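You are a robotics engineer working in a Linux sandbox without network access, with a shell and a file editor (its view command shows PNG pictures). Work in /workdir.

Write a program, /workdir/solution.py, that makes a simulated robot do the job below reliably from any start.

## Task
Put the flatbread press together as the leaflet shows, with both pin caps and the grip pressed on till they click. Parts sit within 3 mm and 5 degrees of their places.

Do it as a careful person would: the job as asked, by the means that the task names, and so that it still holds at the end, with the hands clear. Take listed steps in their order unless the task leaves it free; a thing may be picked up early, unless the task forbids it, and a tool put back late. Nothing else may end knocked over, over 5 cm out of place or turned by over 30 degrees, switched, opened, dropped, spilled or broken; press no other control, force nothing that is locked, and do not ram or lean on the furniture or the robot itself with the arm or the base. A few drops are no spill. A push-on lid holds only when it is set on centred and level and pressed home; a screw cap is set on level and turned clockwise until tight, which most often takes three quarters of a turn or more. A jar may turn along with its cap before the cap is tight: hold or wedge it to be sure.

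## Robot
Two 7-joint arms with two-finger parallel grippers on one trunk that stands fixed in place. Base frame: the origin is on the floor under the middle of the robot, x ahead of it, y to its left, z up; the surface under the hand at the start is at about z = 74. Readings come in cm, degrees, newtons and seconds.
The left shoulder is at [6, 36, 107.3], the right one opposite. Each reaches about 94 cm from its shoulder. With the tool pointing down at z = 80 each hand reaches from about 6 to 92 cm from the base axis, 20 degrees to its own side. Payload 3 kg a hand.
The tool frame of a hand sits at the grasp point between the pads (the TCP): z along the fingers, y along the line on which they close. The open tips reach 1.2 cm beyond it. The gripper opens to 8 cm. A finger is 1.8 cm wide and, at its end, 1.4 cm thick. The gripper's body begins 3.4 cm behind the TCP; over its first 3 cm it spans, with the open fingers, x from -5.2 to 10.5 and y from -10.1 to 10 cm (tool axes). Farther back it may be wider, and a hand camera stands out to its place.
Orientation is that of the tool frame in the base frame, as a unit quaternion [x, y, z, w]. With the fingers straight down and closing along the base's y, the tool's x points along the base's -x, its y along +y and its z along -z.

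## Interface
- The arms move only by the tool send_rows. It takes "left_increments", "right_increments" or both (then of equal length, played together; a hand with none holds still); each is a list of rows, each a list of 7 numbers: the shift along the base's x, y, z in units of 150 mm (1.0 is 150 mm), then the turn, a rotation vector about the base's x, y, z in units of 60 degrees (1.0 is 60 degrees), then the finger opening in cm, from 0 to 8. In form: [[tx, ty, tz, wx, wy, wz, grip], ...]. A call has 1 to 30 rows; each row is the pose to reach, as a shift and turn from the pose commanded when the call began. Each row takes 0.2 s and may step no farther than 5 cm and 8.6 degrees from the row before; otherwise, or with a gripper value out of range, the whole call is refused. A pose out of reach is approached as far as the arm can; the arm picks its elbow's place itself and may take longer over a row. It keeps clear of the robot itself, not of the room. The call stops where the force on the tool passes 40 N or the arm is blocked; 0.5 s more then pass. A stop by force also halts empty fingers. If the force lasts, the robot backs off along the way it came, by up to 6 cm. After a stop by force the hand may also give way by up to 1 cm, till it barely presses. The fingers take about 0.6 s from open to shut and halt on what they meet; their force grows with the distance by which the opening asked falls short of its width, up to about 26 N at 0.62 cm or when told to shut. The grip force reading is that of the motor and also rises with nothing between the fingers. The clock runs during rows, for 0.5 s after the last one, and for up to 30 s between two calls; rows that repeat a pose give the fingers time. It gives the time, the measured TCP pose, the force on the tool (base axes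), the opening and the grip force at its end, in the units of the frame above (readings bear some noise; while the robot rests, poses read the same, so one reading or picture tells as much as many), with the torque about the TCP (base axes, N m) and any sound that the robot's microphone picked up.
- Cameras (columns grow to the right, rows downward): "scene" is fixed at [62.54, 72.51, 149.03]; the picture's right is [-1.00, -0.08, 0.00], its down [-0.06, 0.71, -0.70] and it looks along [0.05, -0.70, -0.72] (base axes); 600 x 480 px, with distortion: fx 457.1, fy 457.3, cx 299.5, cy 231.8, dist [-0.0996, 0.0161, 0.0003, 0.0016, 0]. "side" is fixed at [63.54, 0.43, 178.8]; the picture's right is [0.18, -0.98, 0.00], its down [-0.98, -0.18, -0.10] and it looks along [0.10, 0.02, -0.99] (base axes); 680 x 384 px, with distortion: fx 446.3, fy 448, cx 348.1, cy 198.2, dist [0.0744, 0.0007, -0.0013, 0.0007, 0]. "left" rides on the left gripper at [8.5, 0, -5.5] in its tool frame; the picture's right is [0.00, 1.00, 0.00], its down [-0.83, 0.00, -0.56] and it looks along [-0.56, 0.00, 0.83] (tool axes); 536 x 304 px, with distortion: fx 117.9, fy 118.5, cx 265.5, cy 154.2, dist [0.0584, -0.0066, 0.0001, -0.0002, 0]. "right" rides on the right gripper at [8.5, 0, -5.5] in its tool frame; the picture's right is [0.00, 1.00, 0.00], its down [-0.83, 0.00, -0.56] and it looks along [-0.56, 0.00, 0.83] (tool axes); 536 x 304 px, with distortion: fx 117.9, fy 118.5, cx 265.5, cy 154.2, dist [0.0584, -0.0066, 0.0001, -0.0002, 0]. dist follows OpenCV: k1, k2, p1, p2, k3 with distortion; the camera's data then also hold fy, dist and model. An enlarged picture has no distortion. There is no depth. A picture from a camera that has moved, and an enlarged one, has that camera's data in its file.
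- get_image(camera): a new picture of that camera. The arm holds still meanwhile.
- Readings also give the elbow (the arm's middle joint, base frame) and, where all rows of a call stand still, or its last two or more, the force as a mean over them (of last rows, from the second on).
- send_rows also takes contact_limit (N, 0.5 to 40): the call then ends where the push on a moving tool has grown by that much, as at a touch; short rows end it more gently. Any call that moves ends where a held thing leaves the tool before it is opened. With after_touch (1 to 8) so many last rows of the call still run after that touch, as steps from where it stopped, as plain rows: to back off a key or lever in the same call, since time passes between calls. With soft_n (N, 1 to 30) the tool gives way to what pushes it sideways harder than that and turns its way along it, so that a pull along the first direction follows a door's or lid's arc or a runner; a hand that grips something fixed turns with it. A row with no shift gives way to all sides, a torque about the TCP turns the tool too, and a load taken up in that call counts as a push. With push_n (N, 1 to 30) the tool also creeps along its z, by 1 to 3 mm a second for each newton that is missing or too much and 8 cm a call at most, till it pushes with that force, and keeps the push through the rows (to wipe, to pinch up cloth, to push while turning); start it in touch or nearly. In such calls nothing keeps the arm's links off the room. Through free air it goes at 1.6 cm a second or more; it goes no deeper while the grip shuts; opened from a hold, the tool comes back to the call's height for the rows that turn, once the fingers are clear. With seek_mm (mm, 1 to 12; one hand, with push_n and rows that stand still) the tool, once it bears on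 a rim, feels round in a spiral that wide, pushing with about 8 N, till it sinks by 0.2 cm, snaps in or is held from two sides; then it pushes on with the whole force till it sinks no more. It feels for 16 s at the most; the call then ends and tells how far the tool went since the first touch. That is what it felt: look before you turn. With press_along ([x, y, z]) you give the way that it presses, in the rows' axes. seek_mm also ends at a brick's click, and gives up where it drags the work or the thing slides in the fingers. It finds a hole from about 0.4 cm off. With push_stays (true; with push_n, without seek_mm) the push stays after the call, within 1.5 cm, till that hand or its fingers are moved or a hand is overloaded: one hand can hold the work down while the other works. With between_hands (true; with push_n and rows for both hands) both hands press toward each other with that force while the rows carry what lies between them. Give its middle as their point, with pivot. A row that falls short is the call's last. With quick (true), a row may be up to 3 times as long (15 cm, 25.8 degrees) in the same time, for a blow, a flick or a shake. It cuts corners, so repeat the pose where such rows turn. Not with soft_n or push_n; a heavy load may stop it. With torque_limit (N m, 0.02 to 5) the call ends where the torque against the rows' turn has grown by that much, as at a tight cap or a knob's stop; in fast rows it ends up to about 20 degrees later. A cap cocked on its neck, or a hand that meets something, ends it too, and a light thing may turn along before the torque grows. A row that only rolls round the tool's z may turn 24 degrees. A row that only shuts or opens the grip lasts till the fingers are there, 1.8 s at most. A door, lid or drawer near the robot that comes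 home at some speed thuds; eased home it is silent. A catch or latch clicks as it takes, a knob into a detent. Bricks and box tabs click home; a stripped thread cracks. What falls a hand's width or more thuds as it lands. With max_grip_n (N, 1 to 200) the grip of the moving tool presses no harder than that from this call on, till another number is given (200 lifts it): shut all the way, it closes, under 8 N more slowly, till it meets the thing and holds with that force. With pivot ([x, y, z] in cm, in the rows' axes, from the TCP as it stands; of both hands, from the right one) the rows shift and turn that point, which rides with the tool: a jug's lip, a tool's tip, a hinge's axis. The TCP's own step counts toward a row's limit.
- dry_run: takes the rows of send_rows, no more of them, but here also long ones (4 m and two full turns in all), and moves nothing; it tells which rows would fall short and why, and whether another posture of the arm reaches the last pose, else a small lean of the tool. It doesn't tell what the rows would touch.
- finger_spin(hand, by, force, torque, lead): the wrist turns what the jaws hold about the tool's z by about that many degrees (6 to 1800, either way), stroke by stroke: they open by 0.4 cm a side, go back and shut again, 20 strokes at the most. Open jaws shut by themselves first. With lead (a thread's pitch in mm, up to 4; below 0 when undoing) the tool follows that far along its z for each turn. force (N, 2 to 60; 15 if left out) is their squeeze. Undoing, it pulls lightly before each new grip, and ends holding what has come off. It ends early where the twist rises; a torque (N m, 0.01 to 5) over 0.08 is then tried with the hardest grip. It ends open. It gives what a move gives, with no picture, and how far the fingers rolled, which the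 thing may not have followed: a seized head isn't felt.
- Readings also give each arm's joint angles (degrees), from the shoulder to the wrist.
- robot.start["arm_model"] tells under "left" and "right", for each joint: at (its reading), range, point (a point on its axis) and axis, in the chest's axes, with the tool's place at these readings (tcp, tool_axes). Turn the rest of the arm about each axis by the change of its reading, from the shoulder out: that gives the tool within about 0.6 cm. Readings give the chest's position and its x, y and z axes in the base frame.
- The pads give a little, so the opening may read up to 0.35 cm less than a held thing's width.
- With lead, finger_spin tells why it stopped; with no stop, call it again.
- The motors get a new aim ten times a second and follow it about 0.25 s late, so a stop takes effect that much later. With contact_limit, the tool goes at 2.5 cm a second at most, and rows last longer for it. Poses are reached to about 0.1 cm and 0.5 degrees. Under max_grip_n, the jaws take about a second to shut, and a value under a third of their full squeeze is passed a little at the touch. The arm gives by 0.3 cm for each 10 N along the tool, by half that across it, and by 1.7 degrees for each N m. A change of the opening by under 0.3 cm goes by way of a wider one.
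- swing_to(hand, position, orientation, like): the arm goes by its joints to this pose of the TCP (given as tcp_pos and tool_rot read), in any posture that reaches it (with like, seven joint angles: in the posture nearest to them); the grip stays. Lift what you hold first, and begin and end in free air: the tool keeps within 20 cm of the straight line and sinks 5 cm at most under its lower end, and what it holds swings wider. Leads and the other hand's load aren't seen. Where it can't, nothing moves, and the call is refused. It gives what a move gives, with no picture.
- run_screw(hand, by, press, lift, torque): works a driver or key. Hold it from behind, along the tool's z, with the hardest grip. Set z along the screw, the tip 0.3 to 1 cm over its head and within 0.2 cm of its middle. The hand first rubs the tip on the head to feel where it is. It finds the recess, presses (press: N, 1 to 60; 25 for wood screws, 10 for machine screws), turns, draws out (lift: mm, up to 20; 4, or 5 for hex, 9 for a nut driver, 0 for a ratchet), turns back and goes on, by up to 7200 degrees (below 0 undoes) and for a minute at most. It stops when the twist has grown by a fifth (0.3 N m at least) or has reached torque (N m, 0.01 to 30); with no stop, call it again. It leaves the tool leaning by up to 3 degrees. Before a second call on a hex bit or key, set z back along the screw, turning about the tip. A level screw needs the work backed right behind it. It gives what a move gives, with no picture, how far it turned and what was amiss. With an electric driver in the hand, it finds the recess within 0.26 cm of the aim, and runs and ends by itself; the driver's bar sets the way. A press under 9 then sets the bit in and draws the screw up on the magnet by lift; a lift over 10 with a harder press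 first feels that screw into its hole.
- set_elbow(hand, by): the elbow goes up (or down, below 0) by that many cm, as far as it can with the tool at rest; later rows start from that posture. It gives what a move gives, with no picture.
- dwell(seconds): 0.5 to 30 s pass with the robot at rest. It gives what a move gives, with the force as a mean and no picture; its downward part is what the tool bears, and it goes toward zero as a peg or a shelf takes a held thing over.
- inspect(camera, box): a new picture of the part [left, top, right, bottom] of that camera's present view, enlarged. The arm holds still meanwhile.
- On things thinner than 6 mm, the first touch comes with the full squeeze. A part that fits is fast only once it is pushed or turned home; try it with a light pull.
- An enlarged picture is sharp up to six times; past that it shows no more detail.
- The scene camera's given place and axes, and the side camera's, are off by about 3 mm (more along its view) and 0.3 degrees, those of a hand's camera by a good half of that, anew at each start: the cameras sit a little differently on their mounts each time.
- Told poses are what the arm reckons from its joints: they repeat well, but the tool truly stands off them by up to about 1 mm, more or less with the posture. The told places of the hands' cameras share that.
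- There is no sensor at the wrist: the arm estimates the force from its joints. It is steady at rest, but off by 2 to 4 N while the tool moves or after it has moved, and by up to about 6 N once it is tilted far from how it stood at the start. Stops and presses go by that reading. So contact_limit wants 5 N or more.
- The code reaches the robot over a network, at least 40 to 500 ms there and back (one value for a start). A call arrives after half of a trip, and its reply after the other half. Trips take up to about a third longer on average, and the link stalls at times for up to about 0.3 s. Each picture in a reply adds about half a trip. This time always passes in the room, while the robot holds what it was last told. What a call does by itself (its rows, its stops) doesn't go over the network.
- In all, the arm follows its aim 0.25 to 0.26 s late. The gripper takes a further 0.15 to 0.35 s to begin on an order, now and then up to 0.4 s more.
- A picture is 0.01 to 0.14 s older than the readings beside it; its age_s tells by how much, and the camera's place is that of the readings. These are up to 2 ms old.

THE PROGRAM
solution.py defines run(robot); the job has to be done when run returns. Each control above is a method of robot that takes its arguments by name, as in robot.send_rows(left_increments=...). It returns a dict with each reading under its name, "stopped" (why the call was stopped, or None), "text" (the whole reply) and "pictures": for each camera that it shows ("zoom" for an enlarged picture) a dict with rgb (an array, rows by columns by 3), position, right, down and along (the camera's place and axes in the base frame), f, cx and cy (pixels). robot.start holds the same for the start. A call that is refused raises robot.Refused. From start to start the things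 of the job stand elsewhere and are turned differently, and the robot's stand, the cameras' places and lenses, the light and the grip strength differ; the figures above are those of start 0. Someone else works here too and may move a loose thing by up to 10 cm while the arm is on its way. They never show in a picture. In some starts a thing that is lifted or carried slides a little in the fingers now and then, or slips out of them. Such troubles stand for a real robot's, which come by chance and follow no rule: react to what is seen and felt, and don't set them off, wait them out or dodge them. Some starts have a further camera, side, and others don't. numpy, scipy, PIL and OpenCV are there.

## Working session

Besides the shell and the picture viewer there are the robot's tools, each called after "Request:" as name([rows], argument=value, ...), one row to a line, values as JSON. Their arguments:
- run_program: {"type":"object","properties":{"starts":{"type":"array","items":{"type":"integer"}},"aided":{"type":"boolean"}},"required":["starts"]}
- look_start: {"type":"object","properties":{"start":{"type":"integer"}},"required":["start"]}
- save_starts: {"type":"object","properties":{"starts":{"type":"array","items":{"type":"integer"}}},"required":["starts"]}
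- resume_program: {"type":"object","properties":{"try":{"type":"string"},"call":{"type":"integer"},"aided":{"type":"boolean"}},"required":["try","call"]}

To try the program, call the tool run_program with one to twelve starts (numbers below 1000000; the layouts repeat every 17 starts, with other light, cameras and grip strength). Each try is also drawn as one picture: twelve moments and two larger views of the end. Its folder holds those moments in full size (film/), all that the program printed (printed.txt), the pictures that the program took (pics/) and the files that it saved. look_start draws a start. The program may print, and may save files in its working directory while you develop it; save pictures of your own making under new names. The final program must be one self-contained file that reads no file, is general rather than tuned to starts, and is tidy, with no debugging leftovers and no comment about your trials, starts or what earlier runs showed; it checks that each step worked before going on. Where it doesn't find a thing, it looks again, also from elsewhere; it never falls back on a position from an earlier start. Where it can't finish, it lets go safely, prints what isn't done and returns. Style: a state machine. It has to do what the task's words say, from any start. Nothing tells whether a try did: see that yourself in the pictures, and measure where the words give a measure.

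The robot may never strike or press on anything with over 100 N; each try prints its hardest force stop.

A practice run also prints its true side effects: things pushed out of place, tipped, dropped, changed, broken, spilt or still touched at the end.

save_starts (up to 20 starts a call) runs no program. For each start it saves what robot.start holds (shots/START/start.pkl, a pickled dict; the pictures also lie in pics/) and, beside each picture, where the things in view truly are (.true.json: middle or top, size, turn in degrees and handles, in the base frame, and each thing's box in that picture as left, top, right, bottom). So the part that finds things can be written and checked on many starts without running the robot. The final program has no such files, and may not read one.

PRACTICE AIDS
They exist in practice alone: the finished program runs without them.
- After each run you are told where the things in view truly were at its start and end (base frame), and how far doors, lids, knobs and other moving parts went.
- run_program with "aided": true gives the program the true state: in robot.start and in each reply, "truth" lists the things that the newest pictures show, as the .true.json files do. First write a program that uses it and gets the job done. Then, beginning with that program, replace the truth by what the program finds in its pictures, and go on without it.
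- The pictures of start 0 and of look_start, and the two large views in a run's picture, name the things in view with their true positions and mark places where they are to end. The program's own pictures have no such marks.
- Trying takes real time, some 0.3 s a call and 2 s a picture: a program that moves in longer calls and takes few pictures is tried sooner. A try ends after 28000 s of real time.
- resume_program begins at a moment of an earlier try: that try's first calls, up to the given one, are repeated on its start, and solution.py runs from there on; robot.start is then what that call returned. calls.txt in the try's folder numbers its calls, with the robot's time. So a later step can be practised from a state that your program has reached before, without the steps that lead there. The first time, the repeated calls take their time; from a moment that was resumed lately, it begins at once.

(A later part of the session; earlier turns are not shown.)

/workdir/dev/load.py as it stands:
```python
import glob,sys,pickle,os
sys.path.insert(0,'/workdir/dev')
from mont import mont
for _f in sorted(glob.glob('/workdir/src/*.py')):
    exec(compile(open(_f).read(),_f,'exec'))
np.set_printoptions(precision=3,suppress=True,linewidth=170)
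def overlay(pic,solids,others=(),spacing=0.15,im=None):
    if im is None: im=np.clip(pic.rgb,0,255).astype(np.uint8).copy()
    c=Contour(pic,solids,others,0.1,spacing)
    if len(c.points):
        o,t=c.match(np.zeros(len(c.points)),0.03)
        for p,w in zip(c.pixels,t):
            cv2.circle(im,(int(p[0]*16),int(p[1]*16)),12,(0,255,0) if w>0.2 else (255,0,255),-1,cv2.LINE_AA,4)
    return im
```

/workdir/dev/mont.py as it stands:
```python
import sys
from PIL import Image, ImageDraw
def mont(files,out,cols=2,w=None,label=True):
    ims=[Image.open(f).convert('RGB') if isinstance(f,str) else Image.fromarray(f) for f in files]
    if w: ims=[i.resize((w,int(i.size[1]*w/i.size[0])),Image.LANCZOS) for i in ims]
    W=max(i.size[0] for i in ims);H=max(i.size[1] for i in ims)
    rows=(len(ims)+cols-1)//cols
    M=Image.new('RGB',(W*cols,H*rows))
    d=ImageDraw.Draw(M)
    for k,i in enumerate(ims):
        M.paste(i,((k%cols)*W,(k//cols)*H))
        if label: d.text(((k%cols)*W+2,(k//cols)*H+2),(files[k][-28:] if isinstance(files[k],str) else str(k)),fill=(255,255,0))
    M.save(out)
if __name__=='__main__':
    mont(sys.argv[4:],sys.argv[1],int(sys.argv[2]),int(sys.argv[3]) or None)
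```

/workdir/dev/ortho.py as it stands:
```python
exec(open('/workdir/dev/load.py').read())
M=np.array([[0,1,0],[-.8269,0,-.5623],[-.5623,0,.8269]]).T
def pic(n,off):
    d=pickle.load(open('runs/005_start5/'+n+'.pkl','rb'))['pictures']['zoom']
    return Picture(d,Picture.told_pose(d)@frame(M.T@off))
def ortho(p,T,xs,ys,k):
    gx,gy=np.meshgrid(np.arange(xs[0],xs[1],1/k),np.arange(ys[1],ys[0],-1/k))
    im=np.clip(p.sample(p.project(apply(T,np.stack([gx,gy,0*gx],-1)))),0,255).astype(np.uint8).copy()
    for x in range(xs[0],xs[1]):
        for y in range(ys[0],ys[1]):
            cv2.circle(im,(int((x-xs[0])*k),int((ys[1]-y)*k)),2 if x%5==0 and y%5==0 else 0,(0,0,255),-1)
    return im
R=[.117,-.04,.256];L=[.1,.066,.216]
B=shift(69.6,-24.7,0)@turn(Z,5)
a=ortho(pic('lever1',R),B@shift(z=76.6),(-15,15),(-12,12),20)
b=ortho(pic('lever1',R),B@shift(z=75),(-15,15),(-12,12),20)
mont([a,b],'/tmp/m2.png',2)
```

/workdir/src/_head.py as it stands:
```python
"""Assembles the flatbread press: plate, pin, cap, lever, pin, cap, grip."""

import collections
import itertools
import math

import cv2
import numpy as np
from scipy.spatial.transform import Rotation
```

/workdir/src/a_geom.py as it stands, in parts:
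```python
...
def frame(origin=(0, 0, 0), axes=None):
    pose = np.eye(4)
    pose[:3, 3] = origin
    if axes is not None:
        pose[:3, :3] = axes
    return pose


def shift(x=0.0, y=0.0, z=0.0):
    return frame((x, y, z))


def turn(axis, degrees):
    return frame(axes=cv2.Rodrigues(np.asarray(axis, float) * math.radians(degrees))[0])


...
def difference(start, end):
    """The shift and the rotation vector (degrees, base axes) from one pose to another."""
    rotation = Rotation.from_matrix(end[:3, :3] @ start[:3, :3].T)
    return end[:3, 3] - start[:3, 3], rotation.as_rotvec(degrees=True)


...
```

Request:
run_program(starts=[5], aided=true)

```text
start 5: the program ran to its end; ended at 33 s after 31 calls; force stops 0; side effects: none; picture: runs/006_start5/film.png
truly, at the start (base frame, cm): press plate middle [67.6, 27.2, 76.0], turned -138.0 degrees; press lever middle [69.2, -17.2, 77.0], turned -85.0 degrees; hinge pin middle [68.3, -29.4, 77.0], turned -90.0 degrees; hinge pin middle [60.8, -30.1, 77.0], turned -90.0 degrees; pin cap middle [84.1, 23.8, 76.6], turned 91.0 degrees; pin cap middle [84.0, 30.8, 76.6], turned 91.0 degrees; lever grip middle [77.3, -26.5, 77.0], turned -85.0 degrees; parts board middle [69.6, -24.7, 75.5], turned -85.0 degrees; press base middle [72.0, 3.5, 77.8], turned -90.0 degrees
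truly, at the end (base frame, cm): press plate middle [67.6, 27.2, 76.0], turned -138.0 degrees; press lever middle [69.2, -17.2, 77.0], turned -85.0 degrees; hinge pin middle [68.3, -29.4, 77.0], turned -90.0 degrees; hinge pin middle [60.8, -30.1, 77.0], turned -90.0 degrees; pin cap middle [84.1, 23.8, 76.6], turned 91.0 degrees; pin cap middle [84.0, 30.8, 76.6], turned 91.0 degrees; lever grip middle [77.3, -26.5, 77.0], turned -85.0 degrees; press base middle [72.0, 3.5, 77.8], turned -90.0 degrees; parts board middle [69.6, -24.7, 75.5], turned -85.0 degrees; press leaflet middle [99.0, 6.1, 87.3], turned -87.0 degrees; cap rest middle [84.0, 27.3, 75.1], turned -89.0 degrees
 -> [55.01, -12.03, 100.04] [-0.08 -0.08  0.08] [-1.0, -0.3, 0.6] 8.0 [17.3, 4.4, 8.9, 124.2, -1.0, 51.5, 116.7] None
front 4.13 times; it has an f, cx and cy of its own 486.9
left [65. 20. 90.] -> [65.01, 19.96, 90.06] [-0.24 -0.08 -0.08] [-0.5, 0.5, 0.7] 1.96 [31.7, 24.2, -17.4, 113.6, 10.6, 43.5, -81.9] None
right [ 65. -12.  90.] -> [64.97, -11.98, 90.06] [0.11 0.11 0.23] [-0.2, -0.5, -0.1] 1.96 [7.9, 28.0, 15.3, 107.2, -9.7, 46.3, 28.1] None
right [65.  0. 90.] -> [64.98, -0.04, 89.97] [-0.24  0.08  0.16] [0.6, -0.6, 1.0] 1.96 [6.6, 40.1, 30.2, 91.9, -23.5, 54.6, -45.4] None
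upright 14 every row is in reach
upright 12 every row is in reach
upright 10 every row is in reach
upright 8 left hand would fall short: row 1 (row 1: the arm would meet the other arm; short by 1.8 cm and 0.0 degrees; no clear posture reaches the last pose from here; it does with the tool turned by [-11.0, -11.0, 0.0] degrees about the base axes)
upright 6 left hand would fall short: row 1 (row 1: the arm would meet the other arm; short by 3.5 cm and 0.0 degrees; no clear posture reaches the last pose from here; it does with the tool turned by [-11.0, -11.0, 0.0] degrees about the base axes)
tilt 5 left hand would fall short: row 1 (row 1: the arm would meet the other arm; short by 1.1 cm and 0.0 degrees; no clear posture reaches the last pose from here; it does with the tool turned by [0.0, 15.0, -1.0] degrees about the base axes)
tilt 10 every row is in reach
tilt 15 every row is in reach
tilt 20 every row is in reach
tilt 30 every row is in reach
{'stopped': None, 'text': 'left hand would fall short: row 1 (row 1: the arm would meet the other arm; short by 2.2 cm and 0.0 degrees; no clear posture reaches the last pose from here; it does with the tool turned by [-11.0, -11.0, 0.0] degrees about the base axes)', 'left hand would fall short': 'row 1 (row 1: the arm would meet the other arm; short by 2.2 cm and 0.0 degrees; no clear posture reaches the last pose from here; it does with the tool turned by [-11.0, -11.0, 0.0] degrees about the base axes)', 'pictures': {}}
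left [ 55.  40. 100.] -> [55.0, 39.96, 99.95] [ 0.11 -0.11  0.  ] [1.0, -0.2, 0.9] 1.96 [29.4, -5.2, -33.7, 135.0, -4.0, 49.3, -1.6] None
reach 20 right hand would fall short: row 1 (row 1: the arm is stretched; short by 2.3 cm and 7.0 degrees; no clear posture reaches the last pose from here)
reach 30 every row is in reach
reach 40 every row is in reach
reach 50 every row is in reach
reach 60 every row is in reach
```

```bash
cd /workdir; cat > dev/ortho2.py <<'E'
exec(open('/workdir/dev/ortho.py').read().split('R=[')[0].replace('005_','006_'))
L=[.11,.064,.22]
V=shift(55,-12,100)@turn(X,90)
ims=[ortho(pic('side',L),shift(3)@V,(-15,10),(-3,13),24),ortho(pic('side2',L),shift(3)@V,(-15,10),(5,21),24),ortho(pic('back',L),shift(y=2)@V,(-12,13),(-3,13),24),ortho(pic('front',L),shift(y=9.5)@V,(-12,13),(-3,13),24)]
mont(ims,'/tmp/m2.png',2)
E
python3 dev/ortho2.py
```

```text
(no output)
```

View /tmp/m2.png

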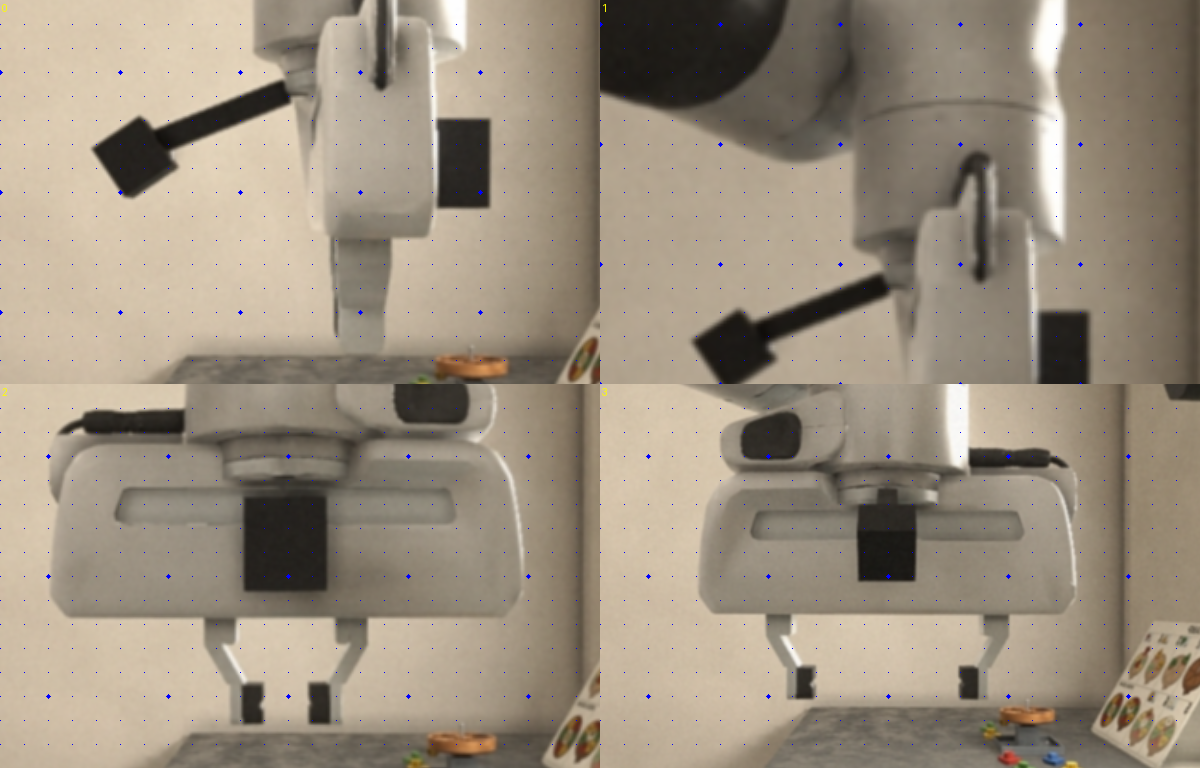

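```bash
cd /workdir
cat > dev/mech.py <<'E'
DOWN=turn(Y,180)
def tool(p,yaw,phi=0,roll=0):
    return frame(p)@turn(Z,yaw)@turn(X,roll)@turn(Y,phi)@DOWN
class H:
    def __init__(s,robot,n):
        s.r=robot;s.n=n;s.read(robot.start);s.aim=s.pose;s.g=8.0
    def read(s,r):
        s.pose=frame(r[s.n+'_tcp_pos'],Rotation.from_quat(r[s.n+'_tool_rot']).as_matrix())
    def go(s,T=None,g=None,step=4.,hold=0,tag='',**kw):
        T=s.aim if T is None else T
        if g is not None:s.g=g
        d,w=difference(s.aim,T)
        n=min(30-hold,max(1,math.ceil(np.linalg.norm(d)/step),math.ceil(np.linalg.norm(w)/8)))
        rows=[[float(x) for x in[*(d*k/n/15),*(w*k/n/60),s.g]] for k in list(range(1,n+1))+[n]*hold]
        r=s.r.send_rows(**{s.n+'_increments':rows},**kw);s.read(r)
        e=difference(T,s.pose)
        s.aim=T if not r['stopped'] and np.linalg.norm(e[0])<.6 else s.pose
        extra=[l for l in r['text'].split('\n') if not l.startswith(('left_','right_','chest','t:','left joints','right joints'))]
        print(tag,s.n,np.round(T[:3,3],2),'err',np.round(e[0],2),np.round(e[1],1),'F',r[s.n+'_contact_force'],'gap',r[s.n+'_finger_gap'],r[s.n+'_gripper_force'],r['stopped'] or '',extra or '')
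        return r
def truth(robot,name):
    r=robot.get_image(camera='side')
    print('   TRUTH',[(t['centre'],t['yaw'],t['tilt']) for t in r['truth'] if t['name']==name])
def up(T,h): return shift(z=h)@T
E
cat src/_head.py src/a_geom.py dev/mech.py > solution.py; cat >> solution.py <<'E'
def run(robot):
    L,R=H(robot,'left'),H(robot,'right')
    Yb=3.55
    g=tool((66.39,28.56,76.7),-48.4)
    L.go(up(g,8),4);L.go(g);L.go(g=0,tag='grasp');L.go(up(g,8))
    t=tool((72,Yb,78.7),0)
    L.go(up(t,7));L.go(up(t,2.5));truth(robot,'press plate')
    L.go(up(t,-.3),step=.3,contact_limit=8,tag='place');L.go(g=3);L.go(up(t,10));L.go(tool((70,25,92),-90));truth(robot,'press plate')
    g=tool((68.53,-32.62,77),95-180,10)
    R.go(up(g,8),4);R.go(g);R.go(g=0,tag='grasp');R.go(up(g,8));truth(robot,'hinge pin')
    t=tool((82.4,Yb-3.45,77.6),-90,10,15)
    R.go(shift(0,-7.5,6)@t);R.go(shift(0,-7.3,0)@t);truth(robot,'hinge pin')
    robot.inspect(camera='right',box=[130,30,400,220])
    for y in(-6.4,-6,-5.4,-4.8,-3,-2.2,-1,0,.2): R.go(shift(0,y,0)@t,step=.3,contact_limit=12,tag='ins%.1f'%y)
    R.go(g=4);R.go(shift(-3,-5,8)@t);truth(robot,'hinge pin')
    g=tool((84.06,23.87+.2,76.6),-89,-10,10)
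    L.go(up(g,6),4);L.go(g);L.go(g=0,tag='grasp');L.go(up(g,5));truth(robot,'pin cap')
    t=tool((82.4,Yb+3.55+.2,77.6),-90,-10,14)
    L.go(shift(0,3,4)@t);L.go(shift(0,2.5,0)@t)
    robot.inspect(camera='left',box=[190,160,340,260])
    for y in(1.4,1,.6,.3,0,-.2): L.go(shift(0,y,0)@t,step=.2,contact_limit=25,tag='cap%.1f'%y)
    truth(robot,'pin cap');truth(robot,'hinge pin')
    b=tool((82.0,Yb-4.35-1.5,78.1),60,-35)
    R.go(tool((72,-14,90),0),0);R.go(shift(0,-3,6)@b);R.go(shift(0,-3,0)@b)
    for y in(-2,-1.5,-1,-.6,-.3,0,.2,.4,.6,.8): R.go(shift(0,y,0)@b,step=.2,contact_limit=25,tag='back%.1f'%y)
    truth(robot,'pin cap');truth(robot,'hinge pin')
    robot.inspect(camera='right',box=[190,160,340,260])
    R.go(shift(0,-3,0)@b)
    L.go(shift(0,.5,0)@L.aim,step=.1,contact_limit=8,tag='pull');truth(robot,'press base')
    L.go(g=4);L.go(up(L.aim,6));truth(robot,'pin cap');truth(robot,'hinge pin')
    robot.inspect(camera='left',box=[200,120,330,220])
E
```

```text
(no output)
```

Request:
run_program(starts=[5], aided=true)

```text
start 5: the program ran to its end; ended at 95 s after 73 calls; force stops 1, the hardest at 40 N; side effects: none; picture: runs/007_start5/film.png
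truly, at the start (base frame, cm): press plate middle [67.6, 27.2, 76.0], turned -138.0 degrees; press lever middle [69.2, -17.2, 77.0], turned -85.0 degrees; hinge pin middle [68.3, -29.4, 77.0], turned -90.0 degrees; hinge pin middle [60.8, -30.1, 77.0], turned -90.0 degrees; pin cap middle [84.1, 23.8, 76.6], turned 91.0 degrees; pin cap middle [84.0, 30.8, 76.6], turned 91.0 degrees; lever grip middle [77.3, -26.5, 77.0], turned -85.0 degrees; parts board middle [69.6, -24.7, 75.5], turned -85.0 degrees; press base middle [72.0, 3.5, 77.8], turned -90.0 degrees
truly, at the end (base frame, cm): press plate middle [73.8, 3.6, 78.0], turned -90.0 degrees; press lever middle [69.1, -17.2, 77.0], turned -85.0 degrees; hinge pin middle [82.5, 3.5, 77.5], turned -179.0 degrees; hinge pin middle [60.8, -30.1, 77.0], turned -101.0 degrees; pin cap middle [83.3, 9.3, 76.5], turned -11.0 degrees; pin cap middle [78.7, 10.9, 75.0], turned -91.0 degrees; lever grip middle [77.3, -26.5, 77.0], turned -85.0 degrees; cap rest middle [83.1, 13.2, 75.1], turned -87.0 degrees; press base middle [72.1, 3.5, 77.8], turned -89.0 degrees; press leaflet middle [99.4, 6.1, 87.3], turned -88.0 degrees; parts board middle [69.6, -24.7, 75.5], turned -85.0 degrees
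 
back-2.0 right [82.  -4.3 78.1] err [ 0.02 -0.1  -0.02] [ 0.  -0.  -0.2] F [-1.2, -2.8, 1.2] gap 0.0 30.4  
back-1.5 right [82.  -3.8 78.1] err [ 0.08 -0.46  0.  ] [-0.   0.1 -0.1] F [-3.7, -9.6, 1.2] gap 0.0 31.0  
back-1.0 right [82.  -3.3 78.1] err [ 0.1  -0.82  0.01] [-0.2  0.1 -0.2] F [-6.8, -16.8, 1.9] gap 0.0 30.5  
back-0.6 right [82.  -2.9 78.1] err [ 0.31 -0.72 -0.01] [-0.2 -0.2 -0.6] F [-2.3, -30.1, 0.8] gap 0.0 30.9  
back-0.3 right [82.  -2.6 78.1] err [ 0.39 -0.55  0.02] [-0.6 -0.1 -0.7] F [6.7, -35.4, -0.2] gap 0.0 30.6  
back0.0 right [82.  -2.3 78.1] err [ 0.67 -1.13  0.12] [-0.  -0.7 -0.6] F [4.9, -6.3, 0.6] gap 1.31 0.1 stopped in row 5 (right hand): the force on the tool passed its limit at 40 N (the readings are from after the stop); the commanded pose is now the measured one ['stops so far: 1, the hardest at 40 N', 'stopped in row 5 (right hand): the force on the tool passed its limit at 40 N (the readings are from after the stop); the commanded pose is now the measured one']
back0.2 right [82.  -2.1 78.1] err [ 0.19 -0.54  0.06] [-0.2 -0.2 -0.4] F [4.8, -18.8, -1.0] gap 0.0 0.1  ['stops so far: 1, the hardest at 40 N']
back0.4 right [82.  -1.9 78.1] err [ 0.19 -0.61  0.05] [-0.4 -0.2 -0.4] F [2.8, -20.0, -0.3] gap 0.0 0.0  ['stops so far: 1, the hardest at 40 N']
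back0.6 right [82.  -1.7 78.1] err [ 0.25 -0.34  0.09] [-0.   0.2  0.1] F [6.8, -25.5, 1.3] gap 0.0 0.1  ['stops so far: 1, the hardest at 40 N']
back0.8 right [82.  -1.5 78.1] err [ 0.27 -0.44  0.08] [-0.   0.1 -0.1] F [6.3, -27.5, 1.8] gap 0.0 0.0  ['stops so far: 1, the hardest at 40 N']
   TRUTH [([82.8, 8.5, 78.2], -80.0, 66), ([81.0, 10.2, 78.1], -108.0, 29)]
   TRUTH [([82.4, 3.5, 77.6], 179.0, 90), ([60.8, -30.1, 77.0], -101.0, 90)]
 right [82.  -5.3 78.1] err [-0.5   1.23 -0.12] [0.4 0.5 0.8] F [-1.2, 0.5, 0.1] gap 0.0 0.1  ['stops so far: 1, the hardest at 40 N']
pull left [82.4  7.6 77.6] err [0.36 0.35 0.83] [ 0.2 -0.4 -0. ] F [0.9, 1.6, 2.3] gap 2.13 39.9  ['stops so far: 1, the hardest at 40 N']
   TRUTH [([72.1, 3.5, 77.8], -89.0, 0)]
 left [82.76  7.95 78.43] err [-0.09 -0.05 -0.33] [0. 0. 0.] F [1.2, -0.8, -0.3] gap 4.03 0.0  ['stops so far: 1, the hardest at 40 N']
 left [82.76  7.95 84.43] err [-0.1  -0.02 -0.33] [-0.   0.   0.2] F [1.8, -0.6, -2.0] gap 4.03 0.1  ['stops so far: 1, the hardest at 40 N']
   TRUTH [([83.3, 9.3, 76.5], -11.0, 84), ([78.7, 10.9, 75.0], -91.0, 87)]
   TRUTH [([82.5, 3.5, 77.5], -179.0, 90), ([60.8, -30.1, 77.0], -101.0, 90)]
```

```bash
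cd /workdir; d=$(ls -d runs/* | tail -1); head -c 9000 $d/printed.txt | sed 's/  */ /g' | head -58;  python3 dev/mont.py /tmp/m.png 2 0 $d/pics/*zoom.png
```

```text
 left [66.39 28.56 84.7 ] err [-0.01 0. -0.04] [-0.1 0. -0.3] F [0.5, 0.0, 0.8] gap 4.0 0.0 
 left [66.39 28.56 76.7 ] err [ 0.05 -0.02 0.04] [-0.2 -0.2 -0. ] F [0.7, 0.0, 1.1] gap 4.0 0.0 
grasp left [66.39 28.56 76.7 ] err [ 0.03 -0.02 0.04] [-0.2 -0.2 -0. ] F [-0.5, 0.2, 1.4] gap 1.39 40.3 
 left [66.39 28.56 84.7 ] err [ 0.14 -0.02 0.08] [-0. -0.1 -0. ] F [0.3, -0.2, -4.6] gap 1.39 40.5 
 left [72. 3.55 85.7 ] err [ 0.08 -0.07 0.04] [ 0.1 0.1 -0.3] F [1.5, 0.0, -4.2] gap 1.39 40.1 
 left [72. 3.55 81.2 ] err [ 0.07 0. -0.01] [0.1 0.1 0.1] F [1.9, 0.7, -4.7] gap 1.39 40.3 
 TRUTH [([73.7, 3.5, 80.4], -90.0, 0)]
place left [72. 3.55 78.4 ] err [0.04 0.01 0.33] [-0. 0.7 0.1] F [0.3, 1.3, -4.2] gap 1.39 40.2 stopped in row 10 (left hand): the force on the tool changed by as much as was asked; the commanded pose now lies on the row's line, as far along as the tool got ["stopped in row 10 (left hand): the force on the tool changed by as much as was asked; the commanded pose now lies on the row's line, as far along as the tool got"]
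 left [72.04 3.56 78.73] err [-0.02 0.01 0.01] [-0.1 -0.7 0. ] F [1.3, 0.3, 1.3] gap 2.99 0.0 
 left [72. 3.55 88.7 ] err [-0.09 0.03 0. ] [-0.1 -0.5 0.1] F [0.7, 0.4, 0.1] gap 2.99 0.0 
 left [70. 25. 92.] err [-0.07 -0.08 0.04] [-0.7 0.1 -0.2] F [2.1, 0.4, -0.5] gap 2.99 0.0 
 TRUTH [([73.8, 3.5, 78.0], -90.0, 0)]
 right [ 68.53 -32.62 85. ] err [ 0. -0.01 0.03] [-0. -0.2 -0.2] F [-1.0, 1.9, 1.2] gap 4.0 0.2 
 right [ 68.53 -32.62 77. ] err [-0.01 -0.01 0.03] [-0. 0.1 -0. ] F [-1.0, -0.1, 1.0] gap 4.0 0.1 
grasp right [ 68.53 -32.62 77. ] err [0.04 0. 0.02] [-0. 0.1 -0. ] F [-1.1, -0.5, 0.7] gap 1.86 40.1 
 right [ 68.53 -32.62 85. ] err [ 0.02 0.01 -0.03] [-0.1 0.2 0.1] F [1.1, 0.4, 0.1] gap 1.86 39.6 
 TRUTH [([68.3, -29.4, 85.0], -98.0, 90), ([60.8, -30.1, 77.0], -95.0, 90)]
 right [82.4 -7.4 83.6] err [-0.01 0.06 0.02] [-0.1 -0.1 0.1] F [-1.0, 0.3, 0.0] gap 1.86 40.2 
 right [82.4 -7.2 77.6] err [0.08 0.03 0.13] [ 0.1 -0.1 0.1] F [-1.8, -0.9, 1.9] gap 1.86 39.8 
 TRUTH [([82.4, -4.0, 77.5], -180.0, 90), ([60.8, -30.1, 77.0], -95.0, 90)]
ins-6.4 right [82.4 -6.3 77.6] err [0. 0.03 0.02] [-0. -0. 0.1] F [-0.8, -0.2, 0.3] gap 1.86 40.6 
ins-6.0 right [82.4 -5.9 77.6] err [-0.02 0.04 0.01] [-0.1 -0.1 0.1] F [-0.5, -1.2, -0.3] gap 1.86 39.7 
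ins-5.4 right [82.4 -5.3 77.6] err [0. 0.02 0.02] [-0.1 -0.1 0.1] F [-1.5, -1.1, -0.9] gap 1.86 39.9 
ins-4.8 right [82.4 -4.7 77.6] err [ 0.03 -0.05 0. ] [-0. -0. 0.2] F [-0.6, -1.9, -0.6] gap 1.86 39.7 
ins-3.0 right [82.4 -2.9 77.6] err [-0.02 0.01 0.01] [-0. -0. 0.1] F [-1.5, -1.1, 0.0] gap 1.86 40.2 
ins-2.2 right [82.4 -2.1 77.6] err [ 0.02 0.01 -0.03] [-0. -0. 0.2] F [-3.2, -3.6, 0.5] gap 1.86 40.3 
ins-1.0 right [82.4 -0.9 77.6] err [0.01 0.03 0. ] [-0. -0. 0.2] F [-3.0, -2.5, -0.1] gap 1.86 40.1 
ins0.0 right [82.4 0.1 77.6] err [ 0. -0.15 -0.01] [-0.1 0.1 0.2] F [-2.6, -6.3, 1.0] gap 1.86 40.8 
ins0.2 right [82.4 0.3 77.6] err [ 0. -0.35 -0.01] [-0.4 0.1 0.2] F [-5.3, -11.2, 2.3] gap 1.86 40.3 
 right [82.4 0.3 77.6] err [ 0.12 -0.36 0.08] [-0.3 -0.1 0.2] F [2.8, -1.5, 0.2] gap 3.93 0.1 
 right [79.4 -4.9 85.6] err [ 0.07 -0.04 0.04] [0. 0.1 0.2] F [-1.4, 0.3, -0.1] gap 3.96 0.1 
 TRUTH [([82.4, 3.2, 77.6], -180.0, 90), ([60.8, -30.1, 77.0], -95.0, 90)]
 left [84.06 24.07 82.6 ] err [-0.02 -0.04 0.07] [-0.4 0.4 -0.4] F [1.1, -0.1, -0.2] gap 3.99 0.0 
 left [84.06 24.07 76.6 ] err [ 0.01 -0.02 0.21] [-0.8 -0. -0.4] F [1.5, -1.3, 2.1] gap 3.98 0.1 
grasp left [84.06 24.07 76.6 ] err [-0.01 -0.07 0.28] [-0.8 -0. -0.4] F [1.3, -1.6, 3.8] gap 2.17 39.9 
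 left [84.06 24.07 81.6 ] err [-0.04 -0.02 0.03] [-0.8 -0. -0.4] F [0.7, -1.4, 0.2] gap 2.15 39.9 
 TRUTH [([84.1, 24.0, 81.4], -179.0, 90), ([84.1, 30.9, 81.4], -179.0, 90)]
 left [82.4 10.3 81.6] err [-0.02 0. -0.04] [-0.6 -0. -0.3] F [2.0, 0.4, -0.1] gap 2.15 39.9 
 left [82.4 9.8 77.6] err [-0.03 -0.05 0.06] [-0.7 -0. -0.3] F [2.1, 0.6, -0.1] gap 2.15 39.8 
cap1.4 left [82.4 8.7 77.6] err [0.01 0.43 0. ] [-0.3 -0. -0.1] F [-1.3, 9.6, -0.3] gap 2.15 39.7 
cap1.0 left [82.4 8.3 77.6] err [0.05 0.65 0.1 ] [-0.2 0. -0.3] F [-0.7, 12.7, -0.3] gap 2.15 40.3 
cap0.6 left [82.4 7.9 77.6] err [0.2 0.11 0.14] [ 0.1 -0.5 -0.1] F [1.7, 15.2, 1.6] gap 2.15 39.6 
cap0.3 left [82.4 7.6 77.6] err [0.15 0.16 0.17] [ 0.1 -0.5 -0.1] F [2.4, 15.3, 2.1] gap 2.15 40.3 
cap0.0 left [82.4 7.3 77.6] err [0.15 0.16 0.15] [ 0.2 -0.4 -0.2] F [1.3, 15.3, 2.6] gap 2.15 39.5 
cap-0.2 left [82.4 7.1 77.6] err [0.17 0.08 0.12] [ 0.1 -0.3 -0.2] F [2.1, 15.3, 2.8] gap 2.15 39.3 
 TRUTH [([82.7, 7.1, 77.4], -144.0, 83), ([82.6, 14.0, 78.2], -155.0, 83)]
 TRUTH [([82.2, 0.8, 77.6], 179.0, 89), ([60.8, -30.1, 77.0], -95.0, 90)]
 right [ 72. -14. 90.] err [ 0.07 -0.04 -0.05] [-0.1 0.2 0.1] F [-0.9, 0.4, -0.8] gap 0.0 30.6 
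 right [82. -5.3 84.1] err [0.06 0.03 0.01] [-0.2 -0.1 -0.2] F [-3.0, -0.7, -0.8] gap 0.0 31.1 
 right [82. -5.3 78.1] err [0.04 0.01 0.17] [-0.6 0.2 -0.3] F [-1.5, 0.7, 5.9] gap 0.0 31.2 
back-2.0 right [82. -4.3 78.1] err [ 0.02 -0.1 -0.02] [ 0. -0. -0.2] F [-1.2, -2.8, 1.2] gap 0.0 30.4 
back-1.5 right [82. -3.8 78.1] err [ 0.08 -0.46 0. ] [-0. 0.1 -0.1] F [-3.7, -9.6, 1.2] gap 0.0 31.0 
back-1.0 right [82. -3.3 78.1] err [ 0.1 -0.82 0.01] [-0.2 0.1 -0.2] F [-6.8, -16.8, 1.9] gap 0.0 30.5 
back-0.6 right [82. -2.9 78.1] err [ 0.31 -0.72 -0.01] [-0.2 -0.2 -0.6] F [-2.3, -30.1, 0.8] gap 0.0 30.9 
back-0.3 right [82. -2.6 78.1] err [ 0.39 -0.55 0.02] [-0.6 -0.1 -0.7] F [6.7, -35.4, -0.2] gap 0.0 30.6 
back0.0 right [82. -2.3 78.1] err [ 0.67 -1.13 0.12] [-0. -0.7 -0.6] F [4.9, -6.3, 0.6] gap 1.31 0.1 stopped in row 5 (right hand): the force on the tool passed its limit at 40 N (the readings are from after the stop); the commanded pose is now the measured one ['stops so far: 1, the hardest at 40 N', 'stopped in row 5 (right hand): the force on the tool passed its limit at 40 N (the readings are from after the stop); the commanded pose is now the measured one']
back0.2 right [82. -2.1 78.1] err [ 0.19 -0.54 0.06] [-0.2 -0.2 -0.4] F [4.8, -18.8, -1.0] gap 0.0 0.1 ['stops so far: 1, the hardest at 40 N']
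back0.4 right [82. -1.9 78.1] err [ 0.19 -0.61 0.05] [-0.4 -0.2 -0.4] F [2.8, -20.0, -0.3] gap 0.0 0.0 ['stops so far: 1, the hardest at 40 N']
```

View /tmp/m.png

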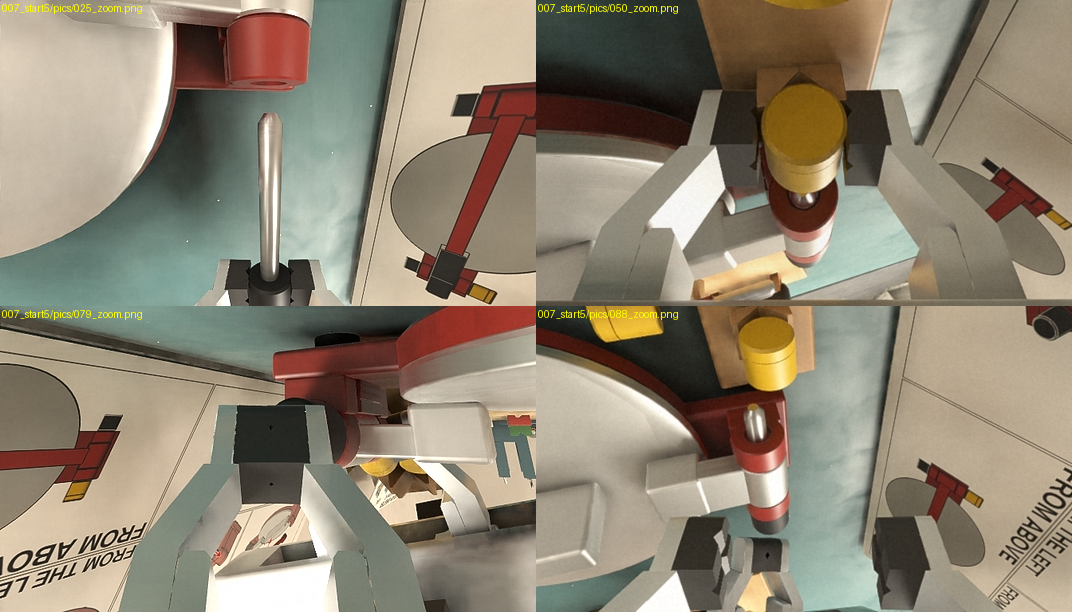

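```bash
cd /workdir
cat src/_head.py src/a_geom.py dev/mech.py > solution.py; cat >> solution.py <<'E'
import pickle
def run(robot):
    L,R=H(robot,'left'),H(robot,'right')
    out={'start':robot.start}
    for h,y in((L,24),(R,-16)):
        out[h.n+'_read']=h.go(tool((70,y,104),0,10),hold=2)
        out[h.n+'_survey']=robot.inspect(camera=h.n,box=[120,28,412,194])
        out[h.n+'_fingers']=robot.inspect(camera=h.n,box=[185,160,345,250])
    out['high']=robot.inspect(camera='left',box=[66,50,400,240])
    pickle.dump(out,open('data.pkl','wb'))
E
```

```text
(no output)
```

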